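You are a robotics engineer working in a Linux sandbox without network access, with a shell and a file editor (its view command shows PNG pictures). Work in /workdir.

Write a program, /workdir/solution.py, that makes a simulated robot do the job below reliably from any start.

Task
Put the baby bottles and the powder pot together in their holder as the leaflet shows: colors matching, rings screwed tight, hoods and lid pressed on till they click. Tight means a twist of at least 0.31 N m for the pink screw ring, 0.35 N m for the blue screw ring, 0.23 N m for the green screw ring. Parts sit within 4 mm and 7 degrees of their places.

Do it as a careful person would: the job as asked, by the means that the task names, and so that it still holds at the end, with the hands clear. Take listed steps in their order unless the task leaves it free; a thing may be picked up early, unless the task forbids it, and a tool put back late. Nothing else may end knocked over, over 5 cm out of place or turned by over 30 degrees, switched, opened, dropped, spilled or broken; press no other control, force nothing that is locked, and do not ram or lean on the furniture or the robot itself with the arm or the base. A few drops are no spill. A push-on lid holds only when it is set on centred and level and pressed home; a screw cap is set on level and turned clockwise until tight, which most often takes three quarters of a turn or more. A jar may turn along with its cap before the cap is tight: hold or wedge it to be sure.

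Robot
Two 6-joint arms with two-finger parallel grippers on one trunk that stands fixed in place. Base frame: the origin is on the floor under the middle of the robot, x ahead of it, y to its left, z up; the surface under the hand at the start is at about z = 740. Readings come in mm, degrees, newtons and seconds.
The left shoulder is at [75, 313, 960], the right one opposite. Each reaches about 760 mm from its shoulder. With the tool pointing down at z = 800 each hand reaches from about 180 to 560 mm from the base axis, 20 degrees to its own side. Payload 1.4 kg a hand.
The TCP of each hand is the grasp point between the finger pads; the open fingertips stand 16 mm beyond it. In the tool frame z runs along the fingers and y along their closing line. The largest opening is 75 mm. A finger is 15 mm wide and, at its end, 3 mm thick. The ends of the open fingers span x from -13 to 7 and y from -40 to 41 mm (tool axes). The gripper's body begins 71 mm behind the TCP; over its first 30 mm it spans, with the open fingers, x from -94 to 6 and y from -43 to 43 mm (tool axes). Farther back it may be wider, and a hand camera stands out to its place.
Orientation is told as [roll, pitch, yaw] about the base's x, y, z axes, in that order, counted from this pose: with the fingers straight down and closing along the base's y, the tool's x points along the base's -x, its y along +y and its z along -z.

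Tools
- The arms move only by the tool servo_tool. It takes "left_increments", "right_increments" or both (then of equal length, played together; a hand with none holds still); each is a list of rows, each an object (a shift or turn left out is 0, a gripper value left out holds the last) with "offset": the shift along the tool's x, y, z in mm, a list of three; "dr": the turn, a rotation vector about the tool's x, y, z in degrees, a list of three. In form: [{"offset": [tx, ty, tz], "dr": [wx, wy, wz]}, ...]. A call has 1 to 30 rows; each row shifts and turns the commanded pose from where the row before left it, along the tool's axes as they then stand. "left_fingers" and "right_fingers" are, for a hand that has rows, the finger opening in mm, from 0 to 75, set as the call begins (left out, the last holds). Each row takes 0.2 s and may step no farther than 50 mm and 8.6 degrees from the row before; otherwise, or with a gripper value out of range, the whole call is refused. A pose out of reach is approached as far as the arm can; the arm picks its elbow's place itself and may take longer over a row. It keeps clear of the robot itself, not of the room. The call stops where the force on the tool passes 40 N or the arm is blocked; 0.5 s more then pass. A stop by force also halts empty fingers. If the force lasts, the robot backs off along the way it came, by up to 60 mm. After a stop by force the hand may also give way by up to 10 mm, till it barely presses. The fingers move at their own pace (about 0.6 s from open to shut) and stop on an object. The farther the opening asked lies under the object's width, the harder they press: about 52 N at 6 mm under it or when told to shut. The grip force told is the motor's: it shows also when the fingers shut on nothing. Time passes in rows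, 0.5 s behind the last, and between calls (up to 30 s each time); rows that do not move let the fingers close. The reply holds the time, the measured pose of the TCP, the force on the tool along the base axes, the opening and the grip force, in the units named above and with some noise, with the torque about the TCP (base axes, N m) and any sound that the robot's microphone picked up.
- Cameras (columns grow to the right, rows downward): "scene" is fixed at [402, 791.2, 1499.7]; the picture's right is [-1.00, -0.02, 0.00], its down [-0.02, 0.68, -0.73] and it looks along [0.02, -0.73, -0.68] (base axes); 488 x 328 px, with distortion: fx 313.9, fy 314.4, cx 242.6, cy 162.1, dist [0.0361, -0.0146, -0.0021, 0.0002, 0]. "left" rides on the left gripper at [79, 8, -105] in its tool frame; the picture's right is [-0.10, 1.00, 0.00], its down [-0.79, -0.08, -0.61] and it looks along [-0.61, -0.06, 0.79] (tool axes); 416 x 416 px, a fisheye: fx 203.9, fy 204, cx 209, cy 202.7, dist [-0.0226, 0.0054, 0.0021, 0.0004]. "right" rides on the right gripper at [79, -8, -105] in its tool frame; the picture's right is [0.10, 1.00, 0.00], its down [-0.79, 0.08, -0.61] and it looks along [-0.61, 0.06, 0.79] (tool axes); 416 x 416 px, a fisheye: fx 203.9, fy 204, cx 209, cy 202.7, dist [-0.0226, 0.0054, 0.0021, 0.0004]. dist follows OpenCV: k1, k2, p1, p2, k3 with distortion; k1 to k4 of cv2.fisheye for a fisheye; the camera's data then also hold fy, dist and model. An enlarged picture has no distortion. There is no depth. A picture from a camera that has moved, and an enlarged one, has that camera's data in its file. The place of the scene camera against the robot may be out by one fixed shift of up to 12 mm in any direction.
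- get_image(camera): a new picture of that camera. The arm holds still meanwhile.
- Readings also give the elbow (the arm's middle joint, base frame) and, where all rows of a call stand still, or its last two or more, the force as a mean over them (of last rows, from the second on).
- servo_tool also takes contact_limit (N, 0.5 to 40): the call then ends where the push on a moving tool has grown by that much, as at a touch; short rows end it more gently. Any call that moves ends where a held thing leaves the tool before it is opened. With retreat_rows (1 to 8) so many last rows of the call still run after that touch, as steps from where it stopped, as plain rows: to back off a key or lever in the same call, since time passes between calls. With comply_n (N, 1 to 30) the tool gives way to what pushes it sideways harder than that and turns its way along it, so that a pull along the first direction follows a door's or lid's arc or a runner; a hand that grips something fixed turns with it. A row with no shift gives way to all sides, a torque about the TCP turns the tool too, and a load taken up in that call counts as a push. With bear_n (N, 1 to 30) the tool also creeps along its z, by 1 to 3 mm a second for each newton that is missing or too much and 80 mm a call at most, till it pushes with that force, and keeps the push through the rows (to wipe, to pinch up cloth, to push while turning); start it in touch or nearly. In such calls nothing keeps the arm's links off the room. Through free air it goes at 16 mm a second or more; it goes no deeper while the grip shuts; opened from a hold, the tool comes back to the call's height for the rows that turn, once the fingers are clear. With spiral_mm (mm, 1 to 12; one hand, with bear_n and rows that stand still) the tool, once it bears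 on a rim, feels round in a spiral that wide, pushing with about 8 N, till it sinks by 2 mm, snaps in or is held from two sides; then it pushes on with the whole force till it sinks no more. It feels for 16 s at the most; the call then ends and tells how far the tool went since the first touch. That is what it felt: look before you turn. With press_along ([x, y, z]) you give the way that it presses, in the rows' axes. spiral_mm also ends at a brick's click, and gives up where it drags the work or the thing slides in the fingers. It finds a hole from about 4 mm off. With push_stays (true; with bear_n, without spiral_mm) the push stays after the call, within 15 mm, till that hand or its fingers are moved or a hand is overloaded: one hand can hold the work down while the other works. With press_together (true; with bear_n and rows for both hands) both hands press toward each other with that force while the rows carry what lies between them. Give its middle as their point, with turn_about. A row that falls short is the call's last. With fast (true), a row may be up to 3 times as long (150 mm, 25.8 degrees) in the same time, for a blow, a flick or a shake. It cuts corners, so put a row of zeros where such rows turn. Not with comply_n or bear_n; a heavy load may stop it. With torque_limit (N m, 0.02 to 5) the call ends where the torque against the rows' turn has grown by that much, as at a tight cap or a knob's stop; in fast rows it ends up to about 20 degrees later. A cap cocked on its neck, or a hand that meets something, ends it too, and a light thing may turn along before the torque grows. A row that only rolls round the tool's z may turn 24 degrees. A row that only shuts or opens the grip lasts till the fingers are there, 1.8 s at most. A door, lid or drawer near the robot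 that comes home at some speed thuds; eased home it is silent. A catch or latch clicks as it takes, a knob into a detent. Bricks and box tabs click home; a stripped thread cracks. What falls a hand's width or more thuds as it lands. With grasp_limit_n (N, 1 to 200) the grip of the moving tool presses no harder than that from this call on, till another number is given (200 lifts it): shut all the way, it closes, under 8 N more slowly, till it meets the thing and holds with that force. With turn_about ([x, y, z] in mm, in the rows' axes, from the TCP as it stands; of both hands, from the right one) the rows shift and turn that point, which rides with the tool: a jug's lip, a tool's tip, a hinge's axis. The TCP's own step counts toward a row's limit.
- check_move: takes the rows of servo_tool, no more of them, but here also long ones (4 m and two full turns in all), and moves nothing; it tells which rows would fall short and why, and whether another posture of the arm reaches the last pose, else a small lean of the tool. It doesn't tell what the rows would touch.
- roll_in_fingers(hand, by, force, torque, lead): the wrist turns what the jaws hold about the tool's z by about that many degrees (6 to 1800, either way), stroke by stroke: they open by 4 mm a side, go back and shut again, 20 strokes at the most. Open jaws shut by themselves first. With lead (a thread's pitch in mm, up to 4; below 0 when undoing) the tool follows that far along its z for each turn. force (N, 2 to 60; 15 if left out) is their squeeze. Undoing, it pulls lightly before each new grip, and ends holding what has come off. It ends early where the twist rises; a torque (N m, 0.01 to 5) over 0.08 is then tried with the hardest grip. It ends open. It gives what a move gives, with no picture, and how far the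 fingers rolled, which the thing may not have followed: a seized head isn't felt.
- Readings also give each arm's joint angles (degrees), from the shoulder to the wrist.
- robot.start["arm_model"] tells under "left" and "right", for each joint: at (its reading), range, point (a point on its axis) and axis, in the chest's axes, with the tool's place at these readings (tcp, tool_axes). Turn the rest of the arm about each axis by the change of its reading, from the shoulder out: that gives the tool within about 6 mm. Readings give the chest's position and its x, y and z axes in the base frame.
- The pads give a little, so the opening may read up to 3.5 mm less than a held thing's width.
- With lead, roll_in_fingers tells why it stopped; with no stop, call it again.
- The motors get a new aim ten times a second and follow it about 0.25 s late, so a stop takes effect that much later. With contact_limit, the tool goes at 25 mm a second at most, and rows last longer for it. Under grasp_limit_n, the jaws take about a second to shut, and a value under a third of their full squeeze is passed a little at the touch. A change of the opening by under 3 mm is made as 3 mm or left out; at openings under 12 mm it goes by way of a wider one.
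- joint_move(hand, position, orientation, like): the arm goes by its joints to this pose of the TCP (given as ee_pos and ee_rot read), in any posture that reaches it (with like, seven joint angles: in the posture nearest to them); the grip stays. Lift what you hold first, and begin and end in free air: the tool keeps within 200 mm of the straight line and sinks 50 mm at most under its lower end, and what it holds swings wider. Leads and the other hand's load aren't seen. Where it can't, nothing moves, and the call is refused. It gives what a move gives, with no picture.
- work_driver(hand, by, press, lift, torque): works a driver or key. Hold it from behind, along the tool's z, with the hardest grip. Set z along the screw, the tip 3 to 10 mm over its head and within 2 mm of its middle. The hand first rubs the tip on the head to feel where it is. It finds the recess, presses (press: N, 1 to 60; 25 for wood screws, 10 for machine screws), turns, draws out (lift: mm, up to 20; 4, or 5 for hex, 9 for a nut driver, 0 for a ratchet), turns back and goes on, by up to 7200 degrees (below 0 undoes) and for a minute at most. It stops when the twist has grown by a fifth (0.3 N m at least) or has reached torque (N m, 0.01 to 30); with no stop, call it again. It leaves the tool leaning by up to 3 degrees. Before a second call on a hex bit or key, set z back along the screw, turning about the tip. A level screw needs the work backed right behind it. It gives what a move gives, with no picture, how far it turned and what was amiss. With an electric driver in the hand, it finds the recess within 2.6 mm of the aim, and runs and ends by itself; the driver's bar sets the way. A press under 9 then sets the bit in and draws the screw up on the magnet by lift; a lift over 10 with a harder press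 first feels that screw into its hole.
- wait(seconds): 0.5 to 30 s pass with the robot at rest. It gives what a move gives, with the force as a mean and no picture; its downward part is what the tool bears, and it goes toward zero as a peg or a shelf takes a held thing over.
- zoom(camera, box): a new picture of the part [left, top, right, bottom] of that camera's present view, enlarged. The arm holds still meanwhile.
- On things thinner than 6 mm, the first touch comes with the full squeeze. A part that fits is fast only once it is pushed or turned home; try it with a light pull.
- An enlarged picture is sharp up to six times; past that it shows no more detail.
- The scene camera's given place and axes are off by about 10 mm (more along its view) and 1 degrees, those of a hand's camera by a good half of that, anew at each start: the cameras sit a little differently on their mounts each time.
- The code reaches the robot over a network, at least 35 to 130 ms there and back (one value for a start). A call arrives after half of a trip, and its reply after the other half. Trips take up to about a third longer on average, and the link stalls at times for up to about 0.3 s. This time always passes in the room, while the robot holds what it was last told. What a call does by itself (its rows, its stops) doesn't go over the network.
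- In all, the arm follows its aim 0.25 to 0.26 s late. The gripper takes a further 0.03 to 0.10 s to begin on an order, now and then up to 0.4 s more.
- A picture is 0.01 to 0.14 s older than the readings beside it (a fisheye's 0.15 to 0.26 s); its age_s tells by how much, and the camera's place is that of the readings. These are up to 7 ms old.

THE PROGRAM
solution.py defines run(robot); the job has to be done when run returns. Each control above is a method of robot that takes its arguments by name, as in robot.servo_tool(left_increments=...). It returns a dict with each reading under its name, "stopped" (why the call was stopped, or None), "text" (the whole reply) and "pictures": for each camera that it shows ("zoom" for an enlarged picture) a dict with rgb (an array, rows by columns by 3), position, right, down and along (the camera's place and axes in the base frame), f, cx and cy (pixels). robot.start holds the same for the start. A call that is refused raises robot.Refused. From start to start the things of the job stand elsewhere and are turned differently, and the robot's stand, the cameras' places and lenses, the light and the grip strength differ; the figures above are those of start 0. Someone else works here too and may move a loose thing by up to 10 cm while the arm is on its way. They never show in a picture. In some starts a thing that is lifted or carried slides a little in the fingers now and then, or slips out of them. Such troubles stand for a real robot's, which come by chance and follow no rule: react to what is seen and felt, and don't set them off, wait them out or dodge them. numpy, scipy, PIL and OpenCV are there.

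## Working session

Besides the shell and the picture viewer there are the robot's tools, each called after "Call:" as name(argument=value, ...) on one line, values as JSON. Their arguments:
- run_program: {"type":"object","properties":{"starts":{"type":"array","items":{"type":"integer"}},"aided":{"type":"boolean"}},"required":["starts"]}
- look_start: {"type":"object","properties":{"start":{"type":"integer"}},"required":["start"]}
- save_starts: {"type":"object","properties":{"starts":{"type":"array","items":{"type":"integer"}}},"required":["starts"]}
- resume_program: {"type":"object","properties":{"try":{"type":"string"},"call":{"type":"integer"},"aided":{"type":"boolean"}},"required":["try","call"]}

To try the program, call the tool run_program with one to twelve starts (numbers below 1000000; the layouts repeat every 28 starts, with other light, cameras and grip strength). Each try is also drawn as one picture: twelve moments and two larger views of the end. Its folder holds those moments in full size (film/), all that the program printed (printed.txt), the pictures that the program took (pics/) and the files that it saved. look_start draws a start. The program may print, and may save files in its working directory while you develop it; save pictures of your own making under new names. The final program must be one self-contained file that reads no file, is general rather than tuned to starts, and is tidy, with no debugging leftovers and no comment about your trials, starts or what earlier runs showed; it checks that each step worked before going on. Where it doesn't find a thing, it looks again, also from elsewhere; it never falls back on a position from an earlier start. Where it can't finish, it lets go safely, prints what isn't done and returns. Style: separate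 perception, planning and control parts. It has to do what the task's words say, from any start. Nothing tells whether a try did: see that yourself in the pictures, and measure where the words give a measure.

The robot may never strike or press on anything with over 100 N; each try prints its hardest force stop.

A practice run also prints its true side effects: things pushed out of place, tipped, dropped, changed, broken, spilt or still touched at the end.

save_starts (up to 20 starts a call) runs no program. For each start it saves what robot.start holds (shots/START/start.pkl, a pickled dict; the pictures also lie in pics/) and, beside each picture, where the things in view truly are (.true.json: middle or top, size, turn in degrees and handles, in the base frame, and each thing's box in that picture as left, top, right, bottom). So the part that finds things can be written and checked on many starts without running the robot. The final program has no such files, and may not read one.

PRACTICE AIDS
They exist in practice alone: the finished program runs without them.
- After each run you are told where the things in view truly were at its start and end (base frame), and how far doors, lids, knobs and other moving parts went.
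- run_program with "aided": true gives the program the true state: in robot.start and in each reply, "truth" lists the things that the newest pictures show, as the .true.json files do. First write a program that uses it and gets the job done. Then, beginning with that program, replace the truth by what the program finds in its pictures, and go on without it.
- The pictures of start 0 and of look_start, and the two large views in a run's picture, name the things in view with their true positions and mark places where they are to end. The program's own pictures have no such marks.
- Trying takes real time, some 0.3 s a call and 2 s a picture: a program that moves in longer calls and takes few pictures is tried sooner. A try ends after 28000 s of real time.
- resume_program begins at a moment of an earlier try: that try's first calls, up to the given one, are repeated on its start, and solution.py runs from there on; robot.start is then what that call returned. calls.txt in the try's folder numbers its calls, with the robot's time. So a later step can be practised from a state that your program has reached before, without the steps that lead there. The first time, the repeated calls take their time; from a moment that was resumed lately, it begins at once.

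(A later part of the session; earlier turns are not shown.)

```bash
cd /workdir && ls -la . src dev exp runs | head -120 && wc -l src/*.py && cat src/a_geometry.py src/b_models.py
```

```text
.:
total 76
drwxr-xr-x 10 agent agent  4096 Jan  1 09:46 .
drwxr-xr-x 22 root  root   4096 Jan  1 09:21 ..
drwxr-xr-x  2 agent agent  4096 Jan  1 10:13 dev
drwxr-xr-x  2 agent agent  4096 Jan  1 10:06 exp
drwxr-xr-x  2 agent agent  4096 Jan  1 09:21 pics
drwxr-xr-x 20 agent agent  4096 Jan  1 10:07 runs
drwxr-xr-x 33 agent agent  4096 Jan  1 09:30 shots
-rw-r--r--  1 agent agent 36490 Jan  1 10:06 solution.py
drwxr-xr-x  2 agent agent  4096 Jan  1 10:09 src
drwxr-xr-x  3 agent agent  4096 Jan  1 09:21 start0
drwxr-xr-x  2 agent agent  4096 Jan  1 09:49 view

dev:
total 1720
drwxr-xr-x  2 agent agent   4096 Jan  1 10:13 .
drwxr-xr-x 10 agent agent   4096 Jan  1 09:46 ..
-rw-r--r--  1 agent agent   3285 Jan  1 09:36 b.py
-rwxr-xr-x  1 agent agent    179 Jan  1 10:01 build.sh
-rw-r--r--  1 agent agent 298320 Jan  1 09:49 cal2.pkl
-rw-r--r--  1 agent agent 209611 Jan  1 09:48 cal20.pkl
-rw-r--r--  1 agent agent 267578 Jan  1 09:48 cal8.pkl
-rw-r--r--  1 agent agent 298354 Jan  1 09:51 calb2.pkl
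-rw-r--r--  1 agent agent 210056 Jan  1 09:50 calb20.pkl
-rw-r--r--  1 agent agent 267612 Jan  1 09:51 calb8.pkl
-rw-r--r--  1 agent agent   1042 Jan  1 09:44 col.py
-rw-r--r--  1 agent agent   4427 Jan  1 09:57 fing.py
-rw-r--r--  1 agent agent   1485 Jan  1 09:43 fr.py
-rw-r--r--  1 agent agent   2339 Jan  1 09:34 k.py
-rw-r--r--  1 agent agent    869 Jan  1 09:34 kin0.py
-rw-r--r--  1 agent agent   1716 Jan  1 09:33 lay.py
-rw-r--r--  1 agent agent   3075 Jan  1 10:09 lib.py
-rw-r--r--  1 agent agent    414 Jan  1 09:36 mm.py
-rw-r--r--  1 agent agent    920 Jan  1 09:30 mont.py
-rw-r--r--  1 agent agent   4307 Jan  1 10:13 o1.txt
-rw-r--r--  1 agent agent   4225 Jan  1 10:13 o2.txt
-rw-r--r--  1 agent agent   3109 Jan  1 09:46 pnp.py
-rw-r--r--  1 agent agent   1001 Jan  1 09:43 prof.py
-rw-r--r--  1 agent agent   1199 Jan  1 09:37 rect.py
-rw-r--r--  1 agent agent   2422 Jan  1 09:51 reg.py
-rw-r--r--  1 agent agent    578 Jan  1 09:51 reg2.py
-rw-r--r--  1 agent agent   3144 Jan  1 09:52 reg3.py
-rw-r--r--  1 agent agent   1553 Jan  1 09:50 repnp.py
-rw-r--r--  1 agent agent   4477 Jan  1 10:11 stock0.pkl
-rw-r--r--  1 agent agent   4135 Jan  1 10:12 stock11.pkl
-rw-r--r--  1 agent agent   4311 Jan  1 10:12 stock2.pkl
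-rw-r--r--  1 agent agent   4311 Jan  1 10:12 stock20.pkl
-rw-r--r--  1 agent agent   4311 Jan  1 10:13 stock24.pkl
-rw-r--r--  1 agent agent   4311 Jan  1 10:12 stock7.pkl
-rw-r--r--  1 agent agent   4477 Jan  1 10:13 stock8.pkl
-rw-r--r--  1 agent agent   4311 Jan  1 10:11 stock9.pkl
-rw-r--r--  1 agent agent    462 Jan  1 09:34 t1.py
-rw-r--r--  1 agent agent    845 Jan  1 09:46 t2.py
-rw-r--r--  1 agent agent    649 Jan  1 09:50 t3.py
-rw-r--r--  1 agent agent    685 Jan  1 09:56 t4.py
-rw-r--r--  1 agent agent    189 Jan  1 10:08 t5.py
-rw-r--r--  1 agent agent    517 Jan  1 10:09 t6.py
-rw-r--r--  1 agent agent    962 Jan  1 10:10 t7.py

exp:
total 32
drwxr-xr-x  2 agent agent 4096 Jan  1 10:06 .
drwxr-xr-x 10 agent agent 4096 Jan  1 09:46 ..
-rw-r--r--  1 agent agent 2358 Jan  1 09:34 e1.py
-rw-r--r--  1 agent agent  744 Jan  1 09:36 e2.py
-rw-r--r--  1 agent agent 1013 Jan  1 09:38 e3.py
-rw-r--r--  1 agent agent 1731 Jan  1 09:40 e4.py
-rw-r--r--  1 agent agent  714 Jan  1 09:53 e5.py
-rw-r--r--  1 agent agent 1389 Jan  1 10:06 e6.py

runs:
total 80
drwxr-xr-x 20 agent agent 4096 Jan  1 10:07 .
drwxr-xr-x 10 agent agent 4096 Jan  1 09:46 ..
drwxr-xr-x  3 agent agent 4096 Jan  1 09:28 002_start1
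drwxr-xr-x  3 agent agent 4096 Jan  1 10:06 004_start1
drwxr-xr-x  3 agent agent 4096 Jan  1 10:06 005_start20
drwxr-xr-x  3 agent agent 4096 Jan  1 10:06 006_start1
drwxr-xr-x  3 agent agent 4096 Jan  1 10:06 007_start20
drwxr-xr-x  4 agent agent 4096 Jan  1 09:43 008_start2
drwxr-xr-x  4 agent agent 4096 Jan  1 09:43 008_start20
drwxr-xr-x  4 agent agent 4096 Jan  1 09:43 008_start8
drwxr-xr-x  4 agent agent 4096 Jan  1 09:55 009_start20
drwxr-xr-x  4 agent agent 4096 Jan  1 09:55 009_start8
drwxr-xr-x  4 agent agent 4096 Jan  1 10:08 011_start0
drwxr-xr-x  4 agent agent 4096 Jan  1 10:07 011_start11
drwxr-xr-x  4 agent agent 4096 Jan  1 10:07 011_start2
drwxr-xr-x  4 agent agent 4096 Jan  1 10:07 011_start20
drwxr-xr-x  4 agent agent 4096 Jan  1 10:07 011_start24
drwxr-xr-x  4 agent agent 4096 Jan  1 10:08 011_start7
drwxr-xr-x  4 agent agent 4096 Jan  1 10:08 011_start8
drwxr-xr-x  4 agent agent 4096 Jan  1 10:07 011_start9

src:
total 64
drwxr-xr-x  2 agent agent  4096 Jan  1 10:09 .
drwxr-xr-x 10 agent agent  4096 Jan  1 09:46 ..
-rw-r--r--  1 agent agent  7097 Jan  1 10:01 a_geometry.py
-rw-r--r--  1 agent agent  7421 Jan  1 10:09 b_models.py
-rw-r--r--  1 agent agent 10941 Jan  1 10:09 c_vision.py
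-rw-r--r--  1 agent agent  4327 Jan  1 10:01 d_calibration.py
-rw-r--r--  1 agent agent 10509 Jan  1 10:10 e_search.py
-rw-r--r--  1 agent agent  5856 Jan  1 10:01 h_control.py
  206 src/a_geometry.py
  142 src/b_models.py
  230 src/c_vision.py
   91 src/d_calibration.py
  218 src/e_search.py
  135 src/h_control.py
 1022 total
"""Assembles a baby bottle set in its holder with two soft-jointed arms.

Sections: geometry, models, perception, planning, control and the job itself.
Lengths are in mm, angles in degrees, poses are 4 x 4 matrices in the base frame.
"""
import itertools
from dataclasses import dataclass, field

import cv2
import numpy as np
from scipy import ndimage
from scipy.optimize import least_squares
from scipy.spatial import ConvexHull
from scipy.spatial.transform import Rotation

# =============================================================================
# Geometry
# =============================================================================

X, Y, Z = np.eye(3)
TABLE = 740.0
SIDE = {"left": 1, "right": -1}
DOWN = np.diag([-1.0, 1.0, -1.0])

UPPER_ARM = 264.0
FOREARM = np.array([245.0, 0.0, 60.0])
WRIST_LINK = 74.0
WRIST_TO_TCP = np.array([44.0, 0.0, 166.3])
JOINT_MIN = np.array([-148.0, -88.0, 14.0, -88.0, 2.0, -118.0])
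JOINT_MAX = np.array([173.0, 118.0, 175.0, 88.0, 178.0, 118.0])


def unit(v):
    v = np.asarray(v, float)
    return v / np.maximum(np.linalg.norm(v, axis=-1, keepdims=True), 1e-12)


def length(v):
    return np.linalg.norm(v, axis=-1)


def wrap(angle):
    return (angle + 180.0) % 360.0 - 180.0


def heading(v):
    return np.degrees(np.arctan2(v[..., 1], v[..., 0]))


def direction(angle):
    a = np.radians(angle)
    return np.stack([np.cos(a), np.sin(a), 0.0 * a], -1)


def angle_between(a, b):
    return np.degrees(np.arccos(np.clip(np.sum(unit(a) * unit(b), -1), -1, 1)))


def flat(v):
    return np.asarray(v, float) * [1.0, 1.0, 0.0]


def ramp(x, low, high):
    return np.clip((x - low) / (high - low), 0.0, 1.0)


def about(axis, angle):
    """Rotations about the coordinate axis 0, 1 or 2; the angle may be an array."""
    a = np.radians(np.asarray(angle, float))
    i, j = (axis + 1) % 3, (axis + 2) % 3
    m = np.zeros(a.shape + (3, 3))
    m[..., axis, axis] = 1.0
    m[..., i, i] = m[..., j, j] = np.cos(a)
    m[..., j, i] = np.sin(a)
    m[..., i, j] = -np.sin(a)
    return m


def turn(vector):
    return Rotation.from_rotvec(vector, degrees=True).as_matrix()


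def turn_vector(matrix):
    return Rotation.from_matrix(matrix).as_rotvec(degrees=True)


def align(a, b):
    """The smallest rotation that takes direction a to direction b."""
    axis = np.cross(a, b)
    if length(axis) < 1e-9:
        axis = np.cross(a, [0.6, 0.8, 0.0])
    return turn(unit(axis) * angle_between(a, b))


def pose(position=(0.0, 0.0, 0.0), rotation=np.eye(3)):
    position, rotation = np.asarray(position, float), np.asarray(rotation, float)
    t = np.zeros(np.broadcast_shapes(position.shape[:-1], rotation.shape[:-2]) + (4, 4))
    t[..., :3, :3], t[..., :3, 3], t[..., 3, 3] = rotation, position, 1.0
    return t


def rotated(rotation, v):
    return np.einsum("...ij,...j->...i", rotation, v)


def inverse(t):
    back = np.swapaxes(t[..., :3, :3], -1, -2)
    return pose(-rotated(back, t[..., :3, 3]), back)


def apply(t, points):
    """One point or a list of points, moved by one pose or by each of several."""
    points = np.asarray(points, float)
    moved = points @ np.swapaxes(t[..., :3, :3], -1, -2)
    return moved + (t[..., :3, 3] if points.ndim == 1 else t[..., None, :3, 3])


def shifted(t, offset):
    return pose(t[..., :3, 3] + offset, t[..., :3, :3])


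def turned(t, rotation, centre):
    return pose(centre + rotated(rotation, t[..., :3, 3] - centre), rotation @ t[..., :3, :3])


def blend(a, b, share):
    """Poses on the straight way from a to b."""
    share = np.asarray(share, float)[..., None]
    swing = turn_vector(a[:3, :3].T @ b[:3, :3])
    return pose(a[:3, 3] + share * (b[:3, 3] - a[:3, 3]), a[:3, :3] @ turn(share * swing))


def tool_rotation(yaw, lean):
    """Fingers closing level; a positive lean swings them away from the camera's side."""
    return about(2, yaw) @ about(1, -np.asarray(lean, float)) @ DOWN


def arm_base(hand):
    return np.array([60.0, 300.0 * SIDE[hand], 960.0])


def arm_chain(hand, q):
    """Tool pose, joint origins and joint axes for one or many sets of joint angles."""
    s, q = SIDE[hand], np.asarray(q, float)
    r1 = about(2, -s * q[..., 0])
    r2 = r1 @ about(1, q[..., 1])
    r3 = r2 @ about(1, q[..., 2] - 90)
    r4 = r3 @ about(1, q[..., 3] - 90)
    r5 = r4 @ about(0, s * (q[..., 4] - 90))
    tool = r5 @ about(2, s * q[..., 5]) @ DOWN
    shoulder = arm_base(hand) + 20.0 * r1[..., 0]
    elbow = shoulder + UPPER_ARM * r2[..., 2]
    knuckle = elbow + r3 @ FOREARM
    wrist = knuckle - WRIST_LINK * r4[..., 2]
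    origins = np.stack([arm_base(hand) + 0 * wrist, shoulder, elbow, knuckle, wrist, wrist], -2)
    pitch = r1[..., 1]
    axes = np.stack([-s * r1[..., 2], pitch, pitch, pitch, s * r4[..., 0], s * r5[..., 2]], -2)
    return pose(wrist + tool @ WRIST_TO_TCP, tool), origins, axes


def forward(hand, q):
    return arm_chain(hand, q)[0]


def inverse_kinematics(hand, t):
    """Joint angles for one or many tool poses; NaN where the arm is too short."""
    s, r = SIDE[hand], t[..., :3, :3]
    wrist = t[..., :3, 3] - r @ WRIST_TO_TCP - arm_base(hand)
    azimuth = heading(wrist)
    local = about(2, -azimuth) @ r
    pitch = np.degrees(np.arctan2(local[..., 0, 2], local[..., 2, 2])) % 360
    swing = np.degrees(np.arcsin(np.clip(local[..., 1, 2], -1, 1)))
    roll = heading((about(0, -swing) @ about(1, 180 - pitch) @ local @ DOWN)[..., 0])
    out = length(wrist[..., :2]) - 20.0 - WRIST_LINK * np.sin(np.radians(pitch))
    up = wrist[..., 2] - WRIST_LINK * np.cos(np.radians(pitch))
    fore = length(FOREARM)
    cosine = (out ** 2 + up ** 2 - UPPER_ARM ** 2 - fore ** 2) / (2 * UPPER_ARM * fore)
    bend = np.arccos(np.where(np.abs(cosine) <= 1, cosine, np.nan))
    q2 = np.degrees(np.arctan2(out, up) - np.arctan2(fore * np.sin(bend), UPPER_ARM + fore * cosine))
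    q3 = np.degrees(bend + np.arctan2(FOREARM[2], FOREARM[0]))
    return np.stack([-s * azimuth, q2, q3, pitch - q2 - q3, 90 + s * swing, s * roll], -1)


def joint_room(q):
    """Degrees left to the nearest joint limit; negative where the pose is out of reach."""
    return np.nan_to_num(np.minimum(q - JOINT_MIN, JOINT_MAX - q).min(-1), nan=-99.0)


def jacobian(hand, q, point=None):
    """Shift of a point on the tool and turn of the tool, per degree of each joint."""
    tool, origins, axes = arm_chain(hand, q)
    point = tool[:3, 3] if point is None else point
    return np.vstack([np.radians(1.0) * np.cross(axes, point - origins).T, axes.T])


def gravity_load(hand, q):
    """Rough torque in N m that the arm's own weight puts on each joint."""
    tool, origins, axes = arm_chain(hand, q)
    o = np.moveaxis(origins, -2, 0)
    masses = [((o[1] + o[2]) / 2, 1.4), ((o[2] + o[3]) / 2, 1.0), (o[3], 0.45), (o[4], 0.4),
              (apply(tool, [-44.0, 0.0, -100.0]), 0.8)]
    load = np.zeros(np.shape(q))
    for link, (centre, mass) in enumerate(masses, 2):
        moment = np.cross(centre[..., None, :] - origins, -9.81e-3 * mass * Z)
        load[..., :link] += np.sum(moment * axes, -1)[..., :link]
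    return load


# =============================================================================
# Models of the parts and of the gripper
# =============================================================================

class Shape:
    """A body of revolution. Its profile runs (radius, height) from the bottom, round the outside.

    painted lists the profile's segments that bear the part's colour (all, if left out). The largest patch of
    that colour has its middle at the height mark and shows an area of about patch mm2.
    """

    def __init__(self, profile, patch, mark, painted=None, centre=None):
        self.profile = np.array(profile, float)
        self.start, self.end = self.profile[:-1], self.profile[1:]
        step = unit(self.end - self.start)
        self.normal = np.c_[step[:, 1], -step[:, 0]]
        count = len(self.start)
        self.painted = np.isin(np.arange(count), range(count) if painted is None else painted)
        self.radius, self.height = self.profile.max(0)
        self.patch, self.mark = patch, mark * Z
        self.centre = (self.height / 2 if centre is None else centre) * Z

    def hit(self, eye, rays):
        """For each ray from the eye: its multiple at the first hit (inf if none) and the segment."""
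        (r0, z0), (r1, z1) = self.start.T, self.end.T
        level = z0 == z1
        slope = (r1 - r0) / np.where(level, 1.0, z1 - z0)
        rise = np.where(np.abs(rays[:, 2:]) < 1e-9, 1e-9, rays[:, 2:])
        at_eye = r0 + slope * (eye[2] - z0)
        a = np.sum(rays[:, :2] ** 2, 1)[:, None] - (slope * rise) ** 2
        b = (rays[:, :2] @ eye[:2])[:, None] - slope * rise * at_eye
        c = eye[:2] @ eye[:2] - at_eye ** 2
        root = np.sqrt(np.where(b * b - a * c >= 0, b * b - a * c, np.nan))
        a = np.where(np.abs(a) < 1e-12, 1e-12, a)
        t = np.stack([(-b - root) / a, (-b + root) / a])
        z = eye[2] + t * rise
        t = np.where((t > 0) & ((z - z0) * (z - z1) <= 0), t, np.inf).min(0)
        plane = (z0 - eye[2]) / rise
        r = np.hypot(eye[0] + plane * rays[:, :1], eye[1] + plane * rays[:, 1:2])
        t = np.where(level, np.where((plane > 0) & ((r - r0) * (r - r1) <= 0), plane, np.inf), t)
        return t.min(1), t.argmin(1)

    def edges(self, eye, spacing):
        """Points and tangents of the rims and outlines that may show from the eye."""
        points, tangents = [], []
        for i in range(1, len(self.start)):
            r, z = self.profile[i]
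            before, after = self.normal[i - 1], self.normal[i]
            ring = direction(np.linspace(0, 360, int(np.clip(6.3 * r / spacing, 8, 90)), endpoint=False))
            rim = r * ring + z * Z
            sight = eye - rim
            faces = [n[0] * np.sum(ring * sight, 1) + n[1] * sight[:, 2] > 0 for n in (before, after)]
            marked = before @ after < 0.75 or self.painted[i - 1] != self.painted[i]
            shows = (faces[0] != faces[1]) | (faces[0] & marked)
            points.append(rim[shows])
            tangents.append(np.cross(Z, ring[shows]))
        for a, b, n in zip(self.start, self.end, self.normal):
            if n[0] < 0.05:
                continue
            cosine = (n[0] * a[0] + n[1] * (a[1] - eye[2])) / (n[0] * max(length(eye[:2]), 1e-6))
            count = int(min(length(b - a) / spacing, 30))
            if abs(cosine) < 1 and count:
                r, z = (a + np.outer((np.arange(count) + 0.5) / count, b - a)).T
                for sign in (-1, 1):
                    out = direction(heading(eye) + sign * np.degrees(np.arccos(cosine)))
                    points.append(np.outer(r, out) + np.outer(z, Z))
                    tangents.append(np.tile(unit((b - a)[0] * out + (b - a)[1] * Z), (count, 1)))
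        return np.vstack(points), np.vstack(tangents)


SHAPES = {
    "bottle": Shape([(0, 0), (24.2, 0), (25.6, 1.5), (25.6, 11.5), (25.8, 18.5), (25.6, 70.2), (25.8, 81.5),
                     (25.6, 84), (17.6, 98), (17.6, 112), (15.6, 112), (15.6, 98), (0, 98)],
                    560, 76, painted=[3, 5], centre=80),
    "pot": Shape([(0, 0), (24.5, 0), (26, 1.5), (26, 52), (21.8, 52), (21.8, 61), (18.6, 61), (18.6, 52),
                  (0, 52)], 3200, 32, centre=50),
    "vent": Shape([(0, 0), (3.6, 0), (3.6, 81), (10.5, 81), (14.3, 84), (14.3, 87), (17.5, 87), (17.5, 90),
                   (9, 90), (9, 100), (0, 100)], 1050, 72, centre=88),
    "teat": Shape([(0, 0), (17.5, 0), (17.5, 2.5), (13.4, 2.5), (13.4, 12), (12.4, 15.7), (10, 19.5), (7, 23),
                   (5.5, 27), (5.1, 28.5), (5.6, 31.5), (3.5, 36), (0, 36)], 1000, 9, centre=8),
    "ring": Shape([(19, 0), (26, 0), (26, 13.3), (21.9, 13.3), (21.9, 21.5), (14.3, 21.5), (14.3, 17.5),
                   (19, 17.5), (19, 0)], 1900, 11, centre=15),
    "hood": Shape([(0, 0), (26, 0), (26, 43), (24, 45), (0, 45)], 3000, 23, centre=30),
    "lid": Shape([(0, 0), (26, 0), (26, 11), (25, 12), (0, 12)], 2200, 6),
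    "well": Shape([(27, 0), (31.5, 0), (31.5, 26), (29.8, 26), (27, 23.5), (27, 0)], 2200, 13, centre=20),
}
PLATE = 8.0
WELL_PITCH = 80.0
WELL_ORDER = ("pink", "blue", "green", "yellow")


class Block:
    """A convex body, given by its corners."""

    def __init__(self, corners):
        self.corners = np.array(corners, float)
        self.planes = np.unique(ConvexHull(self.corners).equations.round(6), axis=0)

    def hit(self, eye, rays):
        toward = rays @ self.planes[:, :3].T
        t = -(self.planes[:, :3] @ eye + self.planes[:, 3]) / np.where(np.abs(toward) < 1e-9, 1e-9, toward)
        enter, leave = np.where(toward < 0, t, -np.inf).max(1), np.where(toward >= 0, t, np.inf).min(1)
        return np.where((enter < leave) & (enter > 0), enter, np.inf), np.zeros(len(rays), int)


def box(xs, ys, zs):
    return list(itertools.product(xs, ys, zs))


def along(corners, spacing):
    """Points about evenly spread along a polyline, with its direction at each."""
    corners = np.asarray(corners, float)
    points, tangents = [], []
    for a, b in zip(corners, corners[1:]):
        count = max(1, int(round(length(b - a) / spacing)))
        points.append(a + np.outer((np.arange(count) + 0.5) / count, b - a))
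        tangents.append(np.tile(unit(b - a), (count, 1)))
    return np.vstack(points), np.vstack(tangents)


# One finger in tool axes, with y counted outward from its pad. The edges are those that its camera sees.
FINGER_EDGES = ([(-45.3, 1.9, -30), (-35.1, 1.2, -19), (-25, 0.5, -8), (-17.8, 0, 0), (-13.4, 0, 5), (-7.9, 0, 12)],
                [(7.5, 0.5, 13), (7.5, 2, 13)],
                [(7.5, 2.5, 11), (7.7, 3.5, 4), (7.4, 5, -3), (7.4, 6.7, -13), (8.3, 12, -28), (8.2, 18.3, -43)])
FINGER_PIECES = (box([-8, 8], [-0.3, 3], [14]) + box([-30, 8], [-0.3, 7.2], [-13]),
                 box([-30, 8], [0, 7.2], [-13]) + box([-96, 9], [1, 28], [-58, -72]) + box([-96], [1, 12], [-46]))
PALM = (Block(box([-96, 10], [-48, 48], [-103, -62])), Block(box([-75, -12], [-32, 32], [-230, -100])))
FINGERTIP = 15.0
WIDEST = 75.0


def finger_points(points, opening):
    """Points of one finger as they lie on both fingers at an opening."""
    shifted_out = np.asarray(points, float) + opening / 2 * Y
    return np.vstack([shifted_out, shifted_out * [1, -1, 1]])


def gripper_blocks(opening):
    pieces = [half for piece in FINGER_PIECES for half in np.split(finger_points(piece, opening), 2)]
    return [Block(piece) for piece in pieces] + list(PALM)
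```

```bash
cd /workdir && cat src/c_vision.py src/d_calibration.py
```

```text
# =============================================================================
# Perception: pictures, colours and the fitting of shapes
# =============================================================================

# Hue and its tolerance, and the saturations between which a colour sets in. They are measured in
# log-chroma about grey, after the table's wood has been brought to its usual tint.
WOOD_TINT = np.array([0.19, -0.30])
COLOURS = {"pink": (12, 32, 0.15, 0.32), "blue": (138, 20, 0.2, 0.4), "teal": (183, 18, 0.2, 0.42),
           "green": (234, 26, 0.17, 0.38), "yellow": (281, 14, 0.5, 0.8), "amber": (296, 14, 0.46, 0.62)}


def log_chroma(rgb):
    logs = np.log(rgb + 4.0)
    return np.stack([logs[..., 0] - logs[..., 1], logs[..., 2] - logs[..., 1]], -1)


def sample(image, pixels):
    pixels = np.asarray(pixels, np.float32)
    rows = pixels.reshape(len(pixels), -1, 2)
    values = cv2.remap(image, rows[..., 0], rows[..., 1], cv2.INTER_LINEAR, borderMode=cv2.BORDER_REPLICATE)
    return values.reshape(pixels.shape[:-1] + image.shape[2:])


class Lens:
    def __init__(self, data):
        self.focal = np.array([data["f"], data.get("fy", data["f"])], float)
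        self.middle = np.array([data["cx"], data["cy"]], float)
        self.fisheye = data.get("model") == "fisheye"
        self.dist = np.array(data["dist"][:4], float) if self.fisheye else np.zeros(4)
        self.size = np.array(data["rgb"].shape[1::-1], float)

    def bent(self, angle):
        return angle * (1 + np.polyval(self.dist[::-1], angle ** 2) * angle ** 2)

    def project(self, v):
        if self.fisheye:
            plane = unit(v[..., :2]) * self.bent(np.arctan2(length(v[..., :2]), v[..., 2]))[..., None]
        else:
            plane = v[..., :2] / np.maximum(v[..., 2:], 1e-3)
        return plane * self.focal + self.middle

    def rays(self, pixels):
        plane = (np.asarray(pixels, float) - self.middle) / self.focal
        if not self.fisheye:
            return unit(np.concatenate([plane, np.ones_like(plane[..., :1])], -1))
        angle = seen = length(plane)[..., None]
        for _ in range(4):
            angle = angle + seen - self.bent(angle)
        return np.concatenate([unit(plane) * np.sin(angle), np.cos(angle)], -1)

    def covers(self, pixels, margin=3.0):
        inside = np.all((pixels >= margin) & (pixels <= self.size - 1 - margin), -1)
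        return inside & (length(pixels - self.middle) < 222 - margin) if self.fisheye else inside


class Picture:
    """A hand camera's picture with its lens, its colour maps and the arm's state when it was taken."""

    def __init__(self, data, arm):
        self.lens, self.tint = Lens(data), arm.tint
        self.model, self.q, self.slack = arm.model, arm.q, arm.slack
        self.rgb = cv2.GaussianBlur(data["rgb"].astype(np.float32), (0, 0), 0.7)
        self.gripper = gripper_blocks(arm.opening)
        self.maps = {}
        self.locate()

    def locate(self):
        self.tool = self.model.tool(self.q, self.slack)
        self.camera = self.tool @ self.model.mount
        self.eye = self.camera[:3, 3]

    def pixel_size(self, point):
        return length(point - self.eye) / self.lens.focal[0]

    def pixels(self, points):
        return self.lens.project(apply(inverse(self.camera), points))

    def rays(self, pixels):
        return self.lens.rays(pixels) @ self.camera[:3, :3].T

    def on_level(self, pixels, z):
        rays = self.rays(pixels)
        return self.eye + rays * ((z - self.eye[2]) / np.minimum(rays[..., 2:], -1e-3))

    def colour(self, name):
        """How much each pixel looks like the colour, from 0 to 1."""
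        if name not in self.maps:
            chroma = log_chroma(self.rgb) - self.tint + WOOD_TINT
            strength, light = length(chroma), self.rgb.max(-1)
            if name == "wood":
                match = ramp(length(chroma - WOOD_TINT), 0.15, 0.08)
            elif name == "cream":
                match = ramp(length(chroma - 0.4 * WOOD_TINT), 0.17, 0.08) * ramp(light, 55, 75)
            elif name == "white":
                match = ramp(strength, 0.22, 0.12) * ramp(light, 65, 90)
            else:
                hue, spread, low, high = COLOURS[name]
                match = ramp(np.abs(wrap(heading(chroma) - hue)), 1.4 * spread, 0.7 * spread)
                match = match * ramp(strength, low, high) * ramp(light, 25, 45)
            self.maps[name] = match.astype(np.float32)
        return self.maps[name]

    def hidden(self, points, others=()):
        """Which points lie behind the gripper or behind one of the given (shape, pose) pairs."""
        covered = np.zeros(len(points), bool)
        for body, place in [(block, self.tool) for block in self.gripper] + list(others):
            local = inverse(place)
            eye = apply(local, self.eye)
            covered |= body.hit(eye, apply(local, points) - eye)[0] < 1.0
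        return covered


@dataclass
class Outline:
    """Edge points of a shape as a picture should show them."""
    points: np.ndarray
    pixels: np.ndarray
    normals: np.ndarray
    coloured: np.ndarray
    share: float


@dataclass
class Fit:
    pose: np.ndarray
    quality: float
    share: float
    information: np.ndarray


def outline(picture, shape, place, others=()):
    """The visible edges; the normal of a colour edge points away from the colour."""
    eye = apply(inverse(place), picture.eye)
    pixel = length(eye - shape.centre) / picture.lens.focal[0]
    points, tangents = shape.edges(eye, max(2.5 * pixel, 1.6))
    world = apply(place, points)
    pixels = picture.pixels(world)
    along = unit(picture.pixels(apply(place, points + 0.1 * tangents)) - pixels)
    normals = along[:, ::-1] * [1, -1]
    sight = points - eye
    reach, _ = shape.hit(eye, sight * (1 - 1.0 / length(sight))[:, None])
    paint, face = [], []
    for sign in (-1, 1):
        t, segment = shape.hit(eye, picture.rays(pixels + 1.6 * sign * normals) @ place[:3, :3])
        paint.append(np.isfinite(t) & shape.painted[segment])
        face.append(np.where(np.isfinite(t), segment, -1))
    normals[paint[1] & ~paint[0]] *= -1
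    own = (reach > 1) & (face[0] != face[1])
    shown = own & picture.lens.covers(pixels)
    shown[shown] = ~picture.hidden(world[shown], others)
    return Outline(points[shown], pixels[shown], normals[shown], (paint[0] != paint[1])[shown],
                   shown.sum() / max(own.sum(), 1))


def best_shift(picture, colour, edge, reach):
    """The shift in the picture that best lays the colour edges on the colour's borders."""
    pixels, normals = edge.pixels[edge.coloured], edge.normals[edge.coloured]
    pick = slice(None, None, len(pixels) // 80 + 1)
    pixels, normals, match = pixels[pick], normals[pick], picture.colour(colour)
    step = max(1.0, reach / 14)
    line = np.arange(-reach, reach + 0.01, step)
    shifts = np.stack(np.meshgrid(line, line), -1).reshape(-1, 1, 2)
    gap = max(1.5, step) * normals
    score = np.mean(sample(match, shifts + pixels - gap) - sample(match, shifts + pixels + gap), 1)
    return shifts[np.argmax(score - 0.05 * length(shifts[:, 0]) / reach), 0]


def find_edges(picture, colour, edge, reach):
    """For each model point: how far along its normal the picture's edge lies, and how clear it is."""
    offsets = np.arange(-np.ceil(reach) - 2.5, np.ceil(reach) + 2.6, 0.5)
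    line = edge.pixels[:, None] + offsets[:, None] * edge.normals[:, None]
    rgb, match = sample(picture.rgb, line), sample(picture.colour(colour), line)
    change = length(np.log((rgb[:, 6:-4] + 15) / (rgb[:, 4:-6] + 15)))
    border = np.clip(match[:, :-10] - match[:, 10:], 0, 1)
    offsets = offsets[5:-5]
    gate = np.where(edge.coloured[:, None], 0.15 + border, 1.0)
    score = np.sqrt(change) * gate * np.exp(-0.5 * (offsets / (1.2 * reach)) ** 2)
    score[:, 1:-1] *= (change[:, 1:-1] >= change[:, :-2]) & (change[:, 1:-1] >= change[:, 2:])
    best = score[:, 1:-1].argmax(1) + 1
    rows = np.arange(len(best))
    before, peak, after = (change[rows, best + k] for k in (-1, 0, 1))
    fine = np.clip(0.5 * (before - after) / np.minimum(before - 2 * peak + after, -1e-6), -1, 1)
    clear = ramp(peak, 0.015, 0.06) * (score[rows, best] > 0)
    return offsets[best] + 0.5 * fine, clear * np.where(edge.coloured, 0.2 + 0.8 * ramp(border[rows, best], 0, 0.5), 0.5)


def fit_shape(picture, shape, colour, place, search=8.0, spread=(10.0, 10.0, 10.0), tilt=0.0, others=()):
    """Fits a shape's pose to the picture's edges, from a guess that is off by up to search mm.

    spread (per base axis, or a covariance) and tilt tell how far the shape may shift and lean.
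    """
    spread = np.asarray(spread, float)
    prior = np.zeros((5, 5))
    prior[:3, :3] = np.linalg.inv(np.diag(spread ** 2) if spread.ndim == 1 else spread)
    prior[3:, 3:] = np.eye(2) / max(tilt, 1e-3) ** 2
    centre = apply(place, shape.centre)
    pixel = picture.pixel_size(centre)
    edge = outline(picture, shape, place, others)
    if len(edge.points) < 12:
        return Fit(place, 0.0, 0.0, np.zeros((3, 3)))
    state = np.zeros(5)
    if search > 2.5 * pixel and edge.coloured.sum() >= 8:
        at = picture.pixels(centre)
        wanted = picture.rays(at + best_shift(picture, colour, edge, search / pixel))
        across = np.eye(3) - np.outer(wanted, wanted)
        state[:3] = np.linalg.solve(across / 0.05 + prior[:3, :3], across @ (picture.eye - centre) / 0.05)
    widest = max(3.0, min(search, 3.5) / pixel)
    for reach in np.geomspace(widest, 2.0, 5):
        now = turned(shifted(place, state[:3]), turn(place[:3, :2] @ state[3:]), centre + state[:3])
        edge = outline(picture, shape, now, others)
        if len(edge.points) < 12:
            return Fit(place, 0.0, 0.0, np.zeros((3, 3)))
        offset, clear = find_edges(picture, colour, edge, reach)
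        world = apply(now, edge.points)
        slope = np.stack([np.sum((picture.pixels(world + 0.1 * a) - edge.pixels) * edge.normals, 1) / 0.1
                          for a in np.eye(3)], 1)
        swing = np.radians(1.0) * np.cross(world - centre - state[:3], slope) @ place[:3, :2]
        slope, step = np.c_[slope, swing], np.zeros(5)
        for width in (reach, 0.6 * reach, 0.4 * reach, 0.4 * reach):
            miss = offset - slope @ step
            weight = clear / (1 + (miss / width) ** 2) ** 2 * min(1.0, 60.0 / len(clear)) / 0.5 ** 2
            normal = slope.T @ (weight[:, None] * slope)
            step = np.linalg.solve(normal + prior, slope.T @ (weight * offset) - prior @ state)
        state += step
    now = turned(shifted(place, state[:3]), turn(place[:3, :2] @ state[3:]), centre + state[:3])
    close = np.abs(offset - slope @ step) < max(0.8, 0.4 / pixel)
    judged = edge.coloured if edge.coloured.sum() >= 8 else np.ones(len(close), bool)
    return Fit(now, float(np.mean((clear * close)[judged])), edge.share, normal[:3, :3])


# =============================================================================
# Perception: where the hands and their cameras truly are
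# =============================================================================

def camera_pose(data):
    u, _, v = np.linalg.svd(np.c_[data["right"], data["down"], data["along"]])
    return pose(data["position"], u @ v)


def wood_tint(pictures):
    """The table's colour in log-chroma, which stands in for a grey card."""
    rgb = np.vstack([cv2.GaussianBlur(p.astype(np.float32), (0, 0), 1).reshape(-1, 3) for p in pictures])
    chroma = log_chroma(rgb)
    warm = (np.abs(chroma[:, 0] - 0.27) < 0.19) & (np.abs(chroma[:, 1] + 0.42) < 0.28) & (rgb.mean(1) > 70)
    return np.median(chroma[warm], 0) if warm.sum() > 500 else WOOD_TINT


def fit_mount(nominal, shots):
    """The camera's pose on the tool, from pictures of the empty fingers given as (data, opening)."""
    points, tangents = (np.vstack(v) for v in zip(*(along(edge, 1.5) for edge in FINGER_EDGES)))
    tangents = np.vstack([tangents, tangents * [-1, 1, -1]])
    views = [(Lens(data), cv2.GaussianBlur(data["rgb"].max(-1).astype(np.float32), (0, 0), 0.6),
              finger_points(points, opening)) for data, opening in shots]

    def mount(x):
        return pose(nominal[:3, 3] + x[:3], turn(x[3:]) @ nominal[:3, :3])

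    def seen(x, lens, edge):
        pixels = lens.project(apply(inverse(mount(x)), edge))
        ahead = lens.project(apply(inverse(mount(x)), edge + 0.1 * tangents))
        return pixels, unit(ahead - pixels)[:, ::-1] * [1, -1]

    def contrast(x):
        lens, light, edge = views[0]
        pixels, normals = seen(x, lens, edge)
        inside, outside = (sample(light, (pixels + k * normals)[:, None]) + 10 for k in (-3, 3))
        return np.mean(np.log(outside / inside))

    shifts = box(np.arange(-14, 15, 2.0), np.arange(-14, 15, 2.0), np.arange(-15, 16, 5.0))
    x = max((np.r_[nominal[:3, :3] @ shift, 0, 0, 0] for shift in shifts), key=contrast)
    for reach in (8, 6, 4, 3, 3):
        found = []
        for lens, light, edge in views:
            pixels, normals = seen(x, lens, edge)
            offsets = np.arange(-reach - 1, reach + 1.01, 0.25)
            line = sample(light, pixels[:, None] + offsets[:, None] * normals[:, None])
            rise = line[:, 8:] - line[:, :-8]
            best, rows = rise.argmax(1), np.arange(len(edge))
            weight = ramp(rise[rows, best], 12, 35) * (line[rows, np.maximum(best - 2, 0)] < 85) * lens.covers(pixels)
            found.append((pixels + offsets[best + 4][:, None] * normals, normals, weight / 0.7))

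        def misfit(v):
            misses = [np.sum((seen(v, lens, edge)[0] - at) * normals, 1) * weight
                      for (lens, _, edge), (at, normals, weight) in zip(views, found)]
            return np.concatenate(misses + [v / [5, 5, 5, 0.4, 0.4, 0.4]])

        x = least_squares(misfit, x, loss="soft_l1").x
    return mount(x)


class ArmModel:
    """Turns joint readings into the tool's true pose and back.

    The errors are, in turn: joint offsets, joint sag per N m, the base's shift and lean, the tool's shift and lean.
    """
    USUAL = np.array([0, 0, 0, 0, 0, 0, 0, 0.03, 0, 0.3, 0, 0, 0, 0, 0, 0, 0, 0, 0, 0, 0, 0, 0, 0], float)
    SPREAD = np.array([0.7, 0.8, 1.2, 2.2, 2.2, 2.2, 0.01, 0.04, 0.15, 0.4, 0.5, 0.01,
                       10, 8, 5, 0.2, 0.4, 0.01, 1, 1, 2, 0.3, 0.3, 0.3])
    PLAY = np.array([0.16, 0.045, 0.025, 0.05, 0.06, 0.06])

    def __init__(self, hand, mount):
        self.hand, self.mount = hand, mount
        self.errors = self.USUAL.copy()

    def joint_error(self, q, slack):
        return self.errors[:6] + self.errors[6:12] * gravity_load(self.hand, q) - self.PLAY * slack

    def ends(self):
        base = turned(pose(), turn(self.errors[15:18]), arm_base(self.hand))
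        return shifted(base, self.errors[12:15]), pose(self.errors[18:21], turn(self.errors[21:24]))

    def tool(self, q, slack=0.0):
        base, tip = self.ends()
        return base @ forward(self.hand, q + self.joint_error(q, slack)) @ tip

    def joints(self, tool, slack=0.0):
        base, tip = self.ends()
        q = inverse_kinematics(self.hand, inverse(base) @ tool @ inverse(tip))
        return q - self.joint_error(q - self.errors[:6], slack)
```

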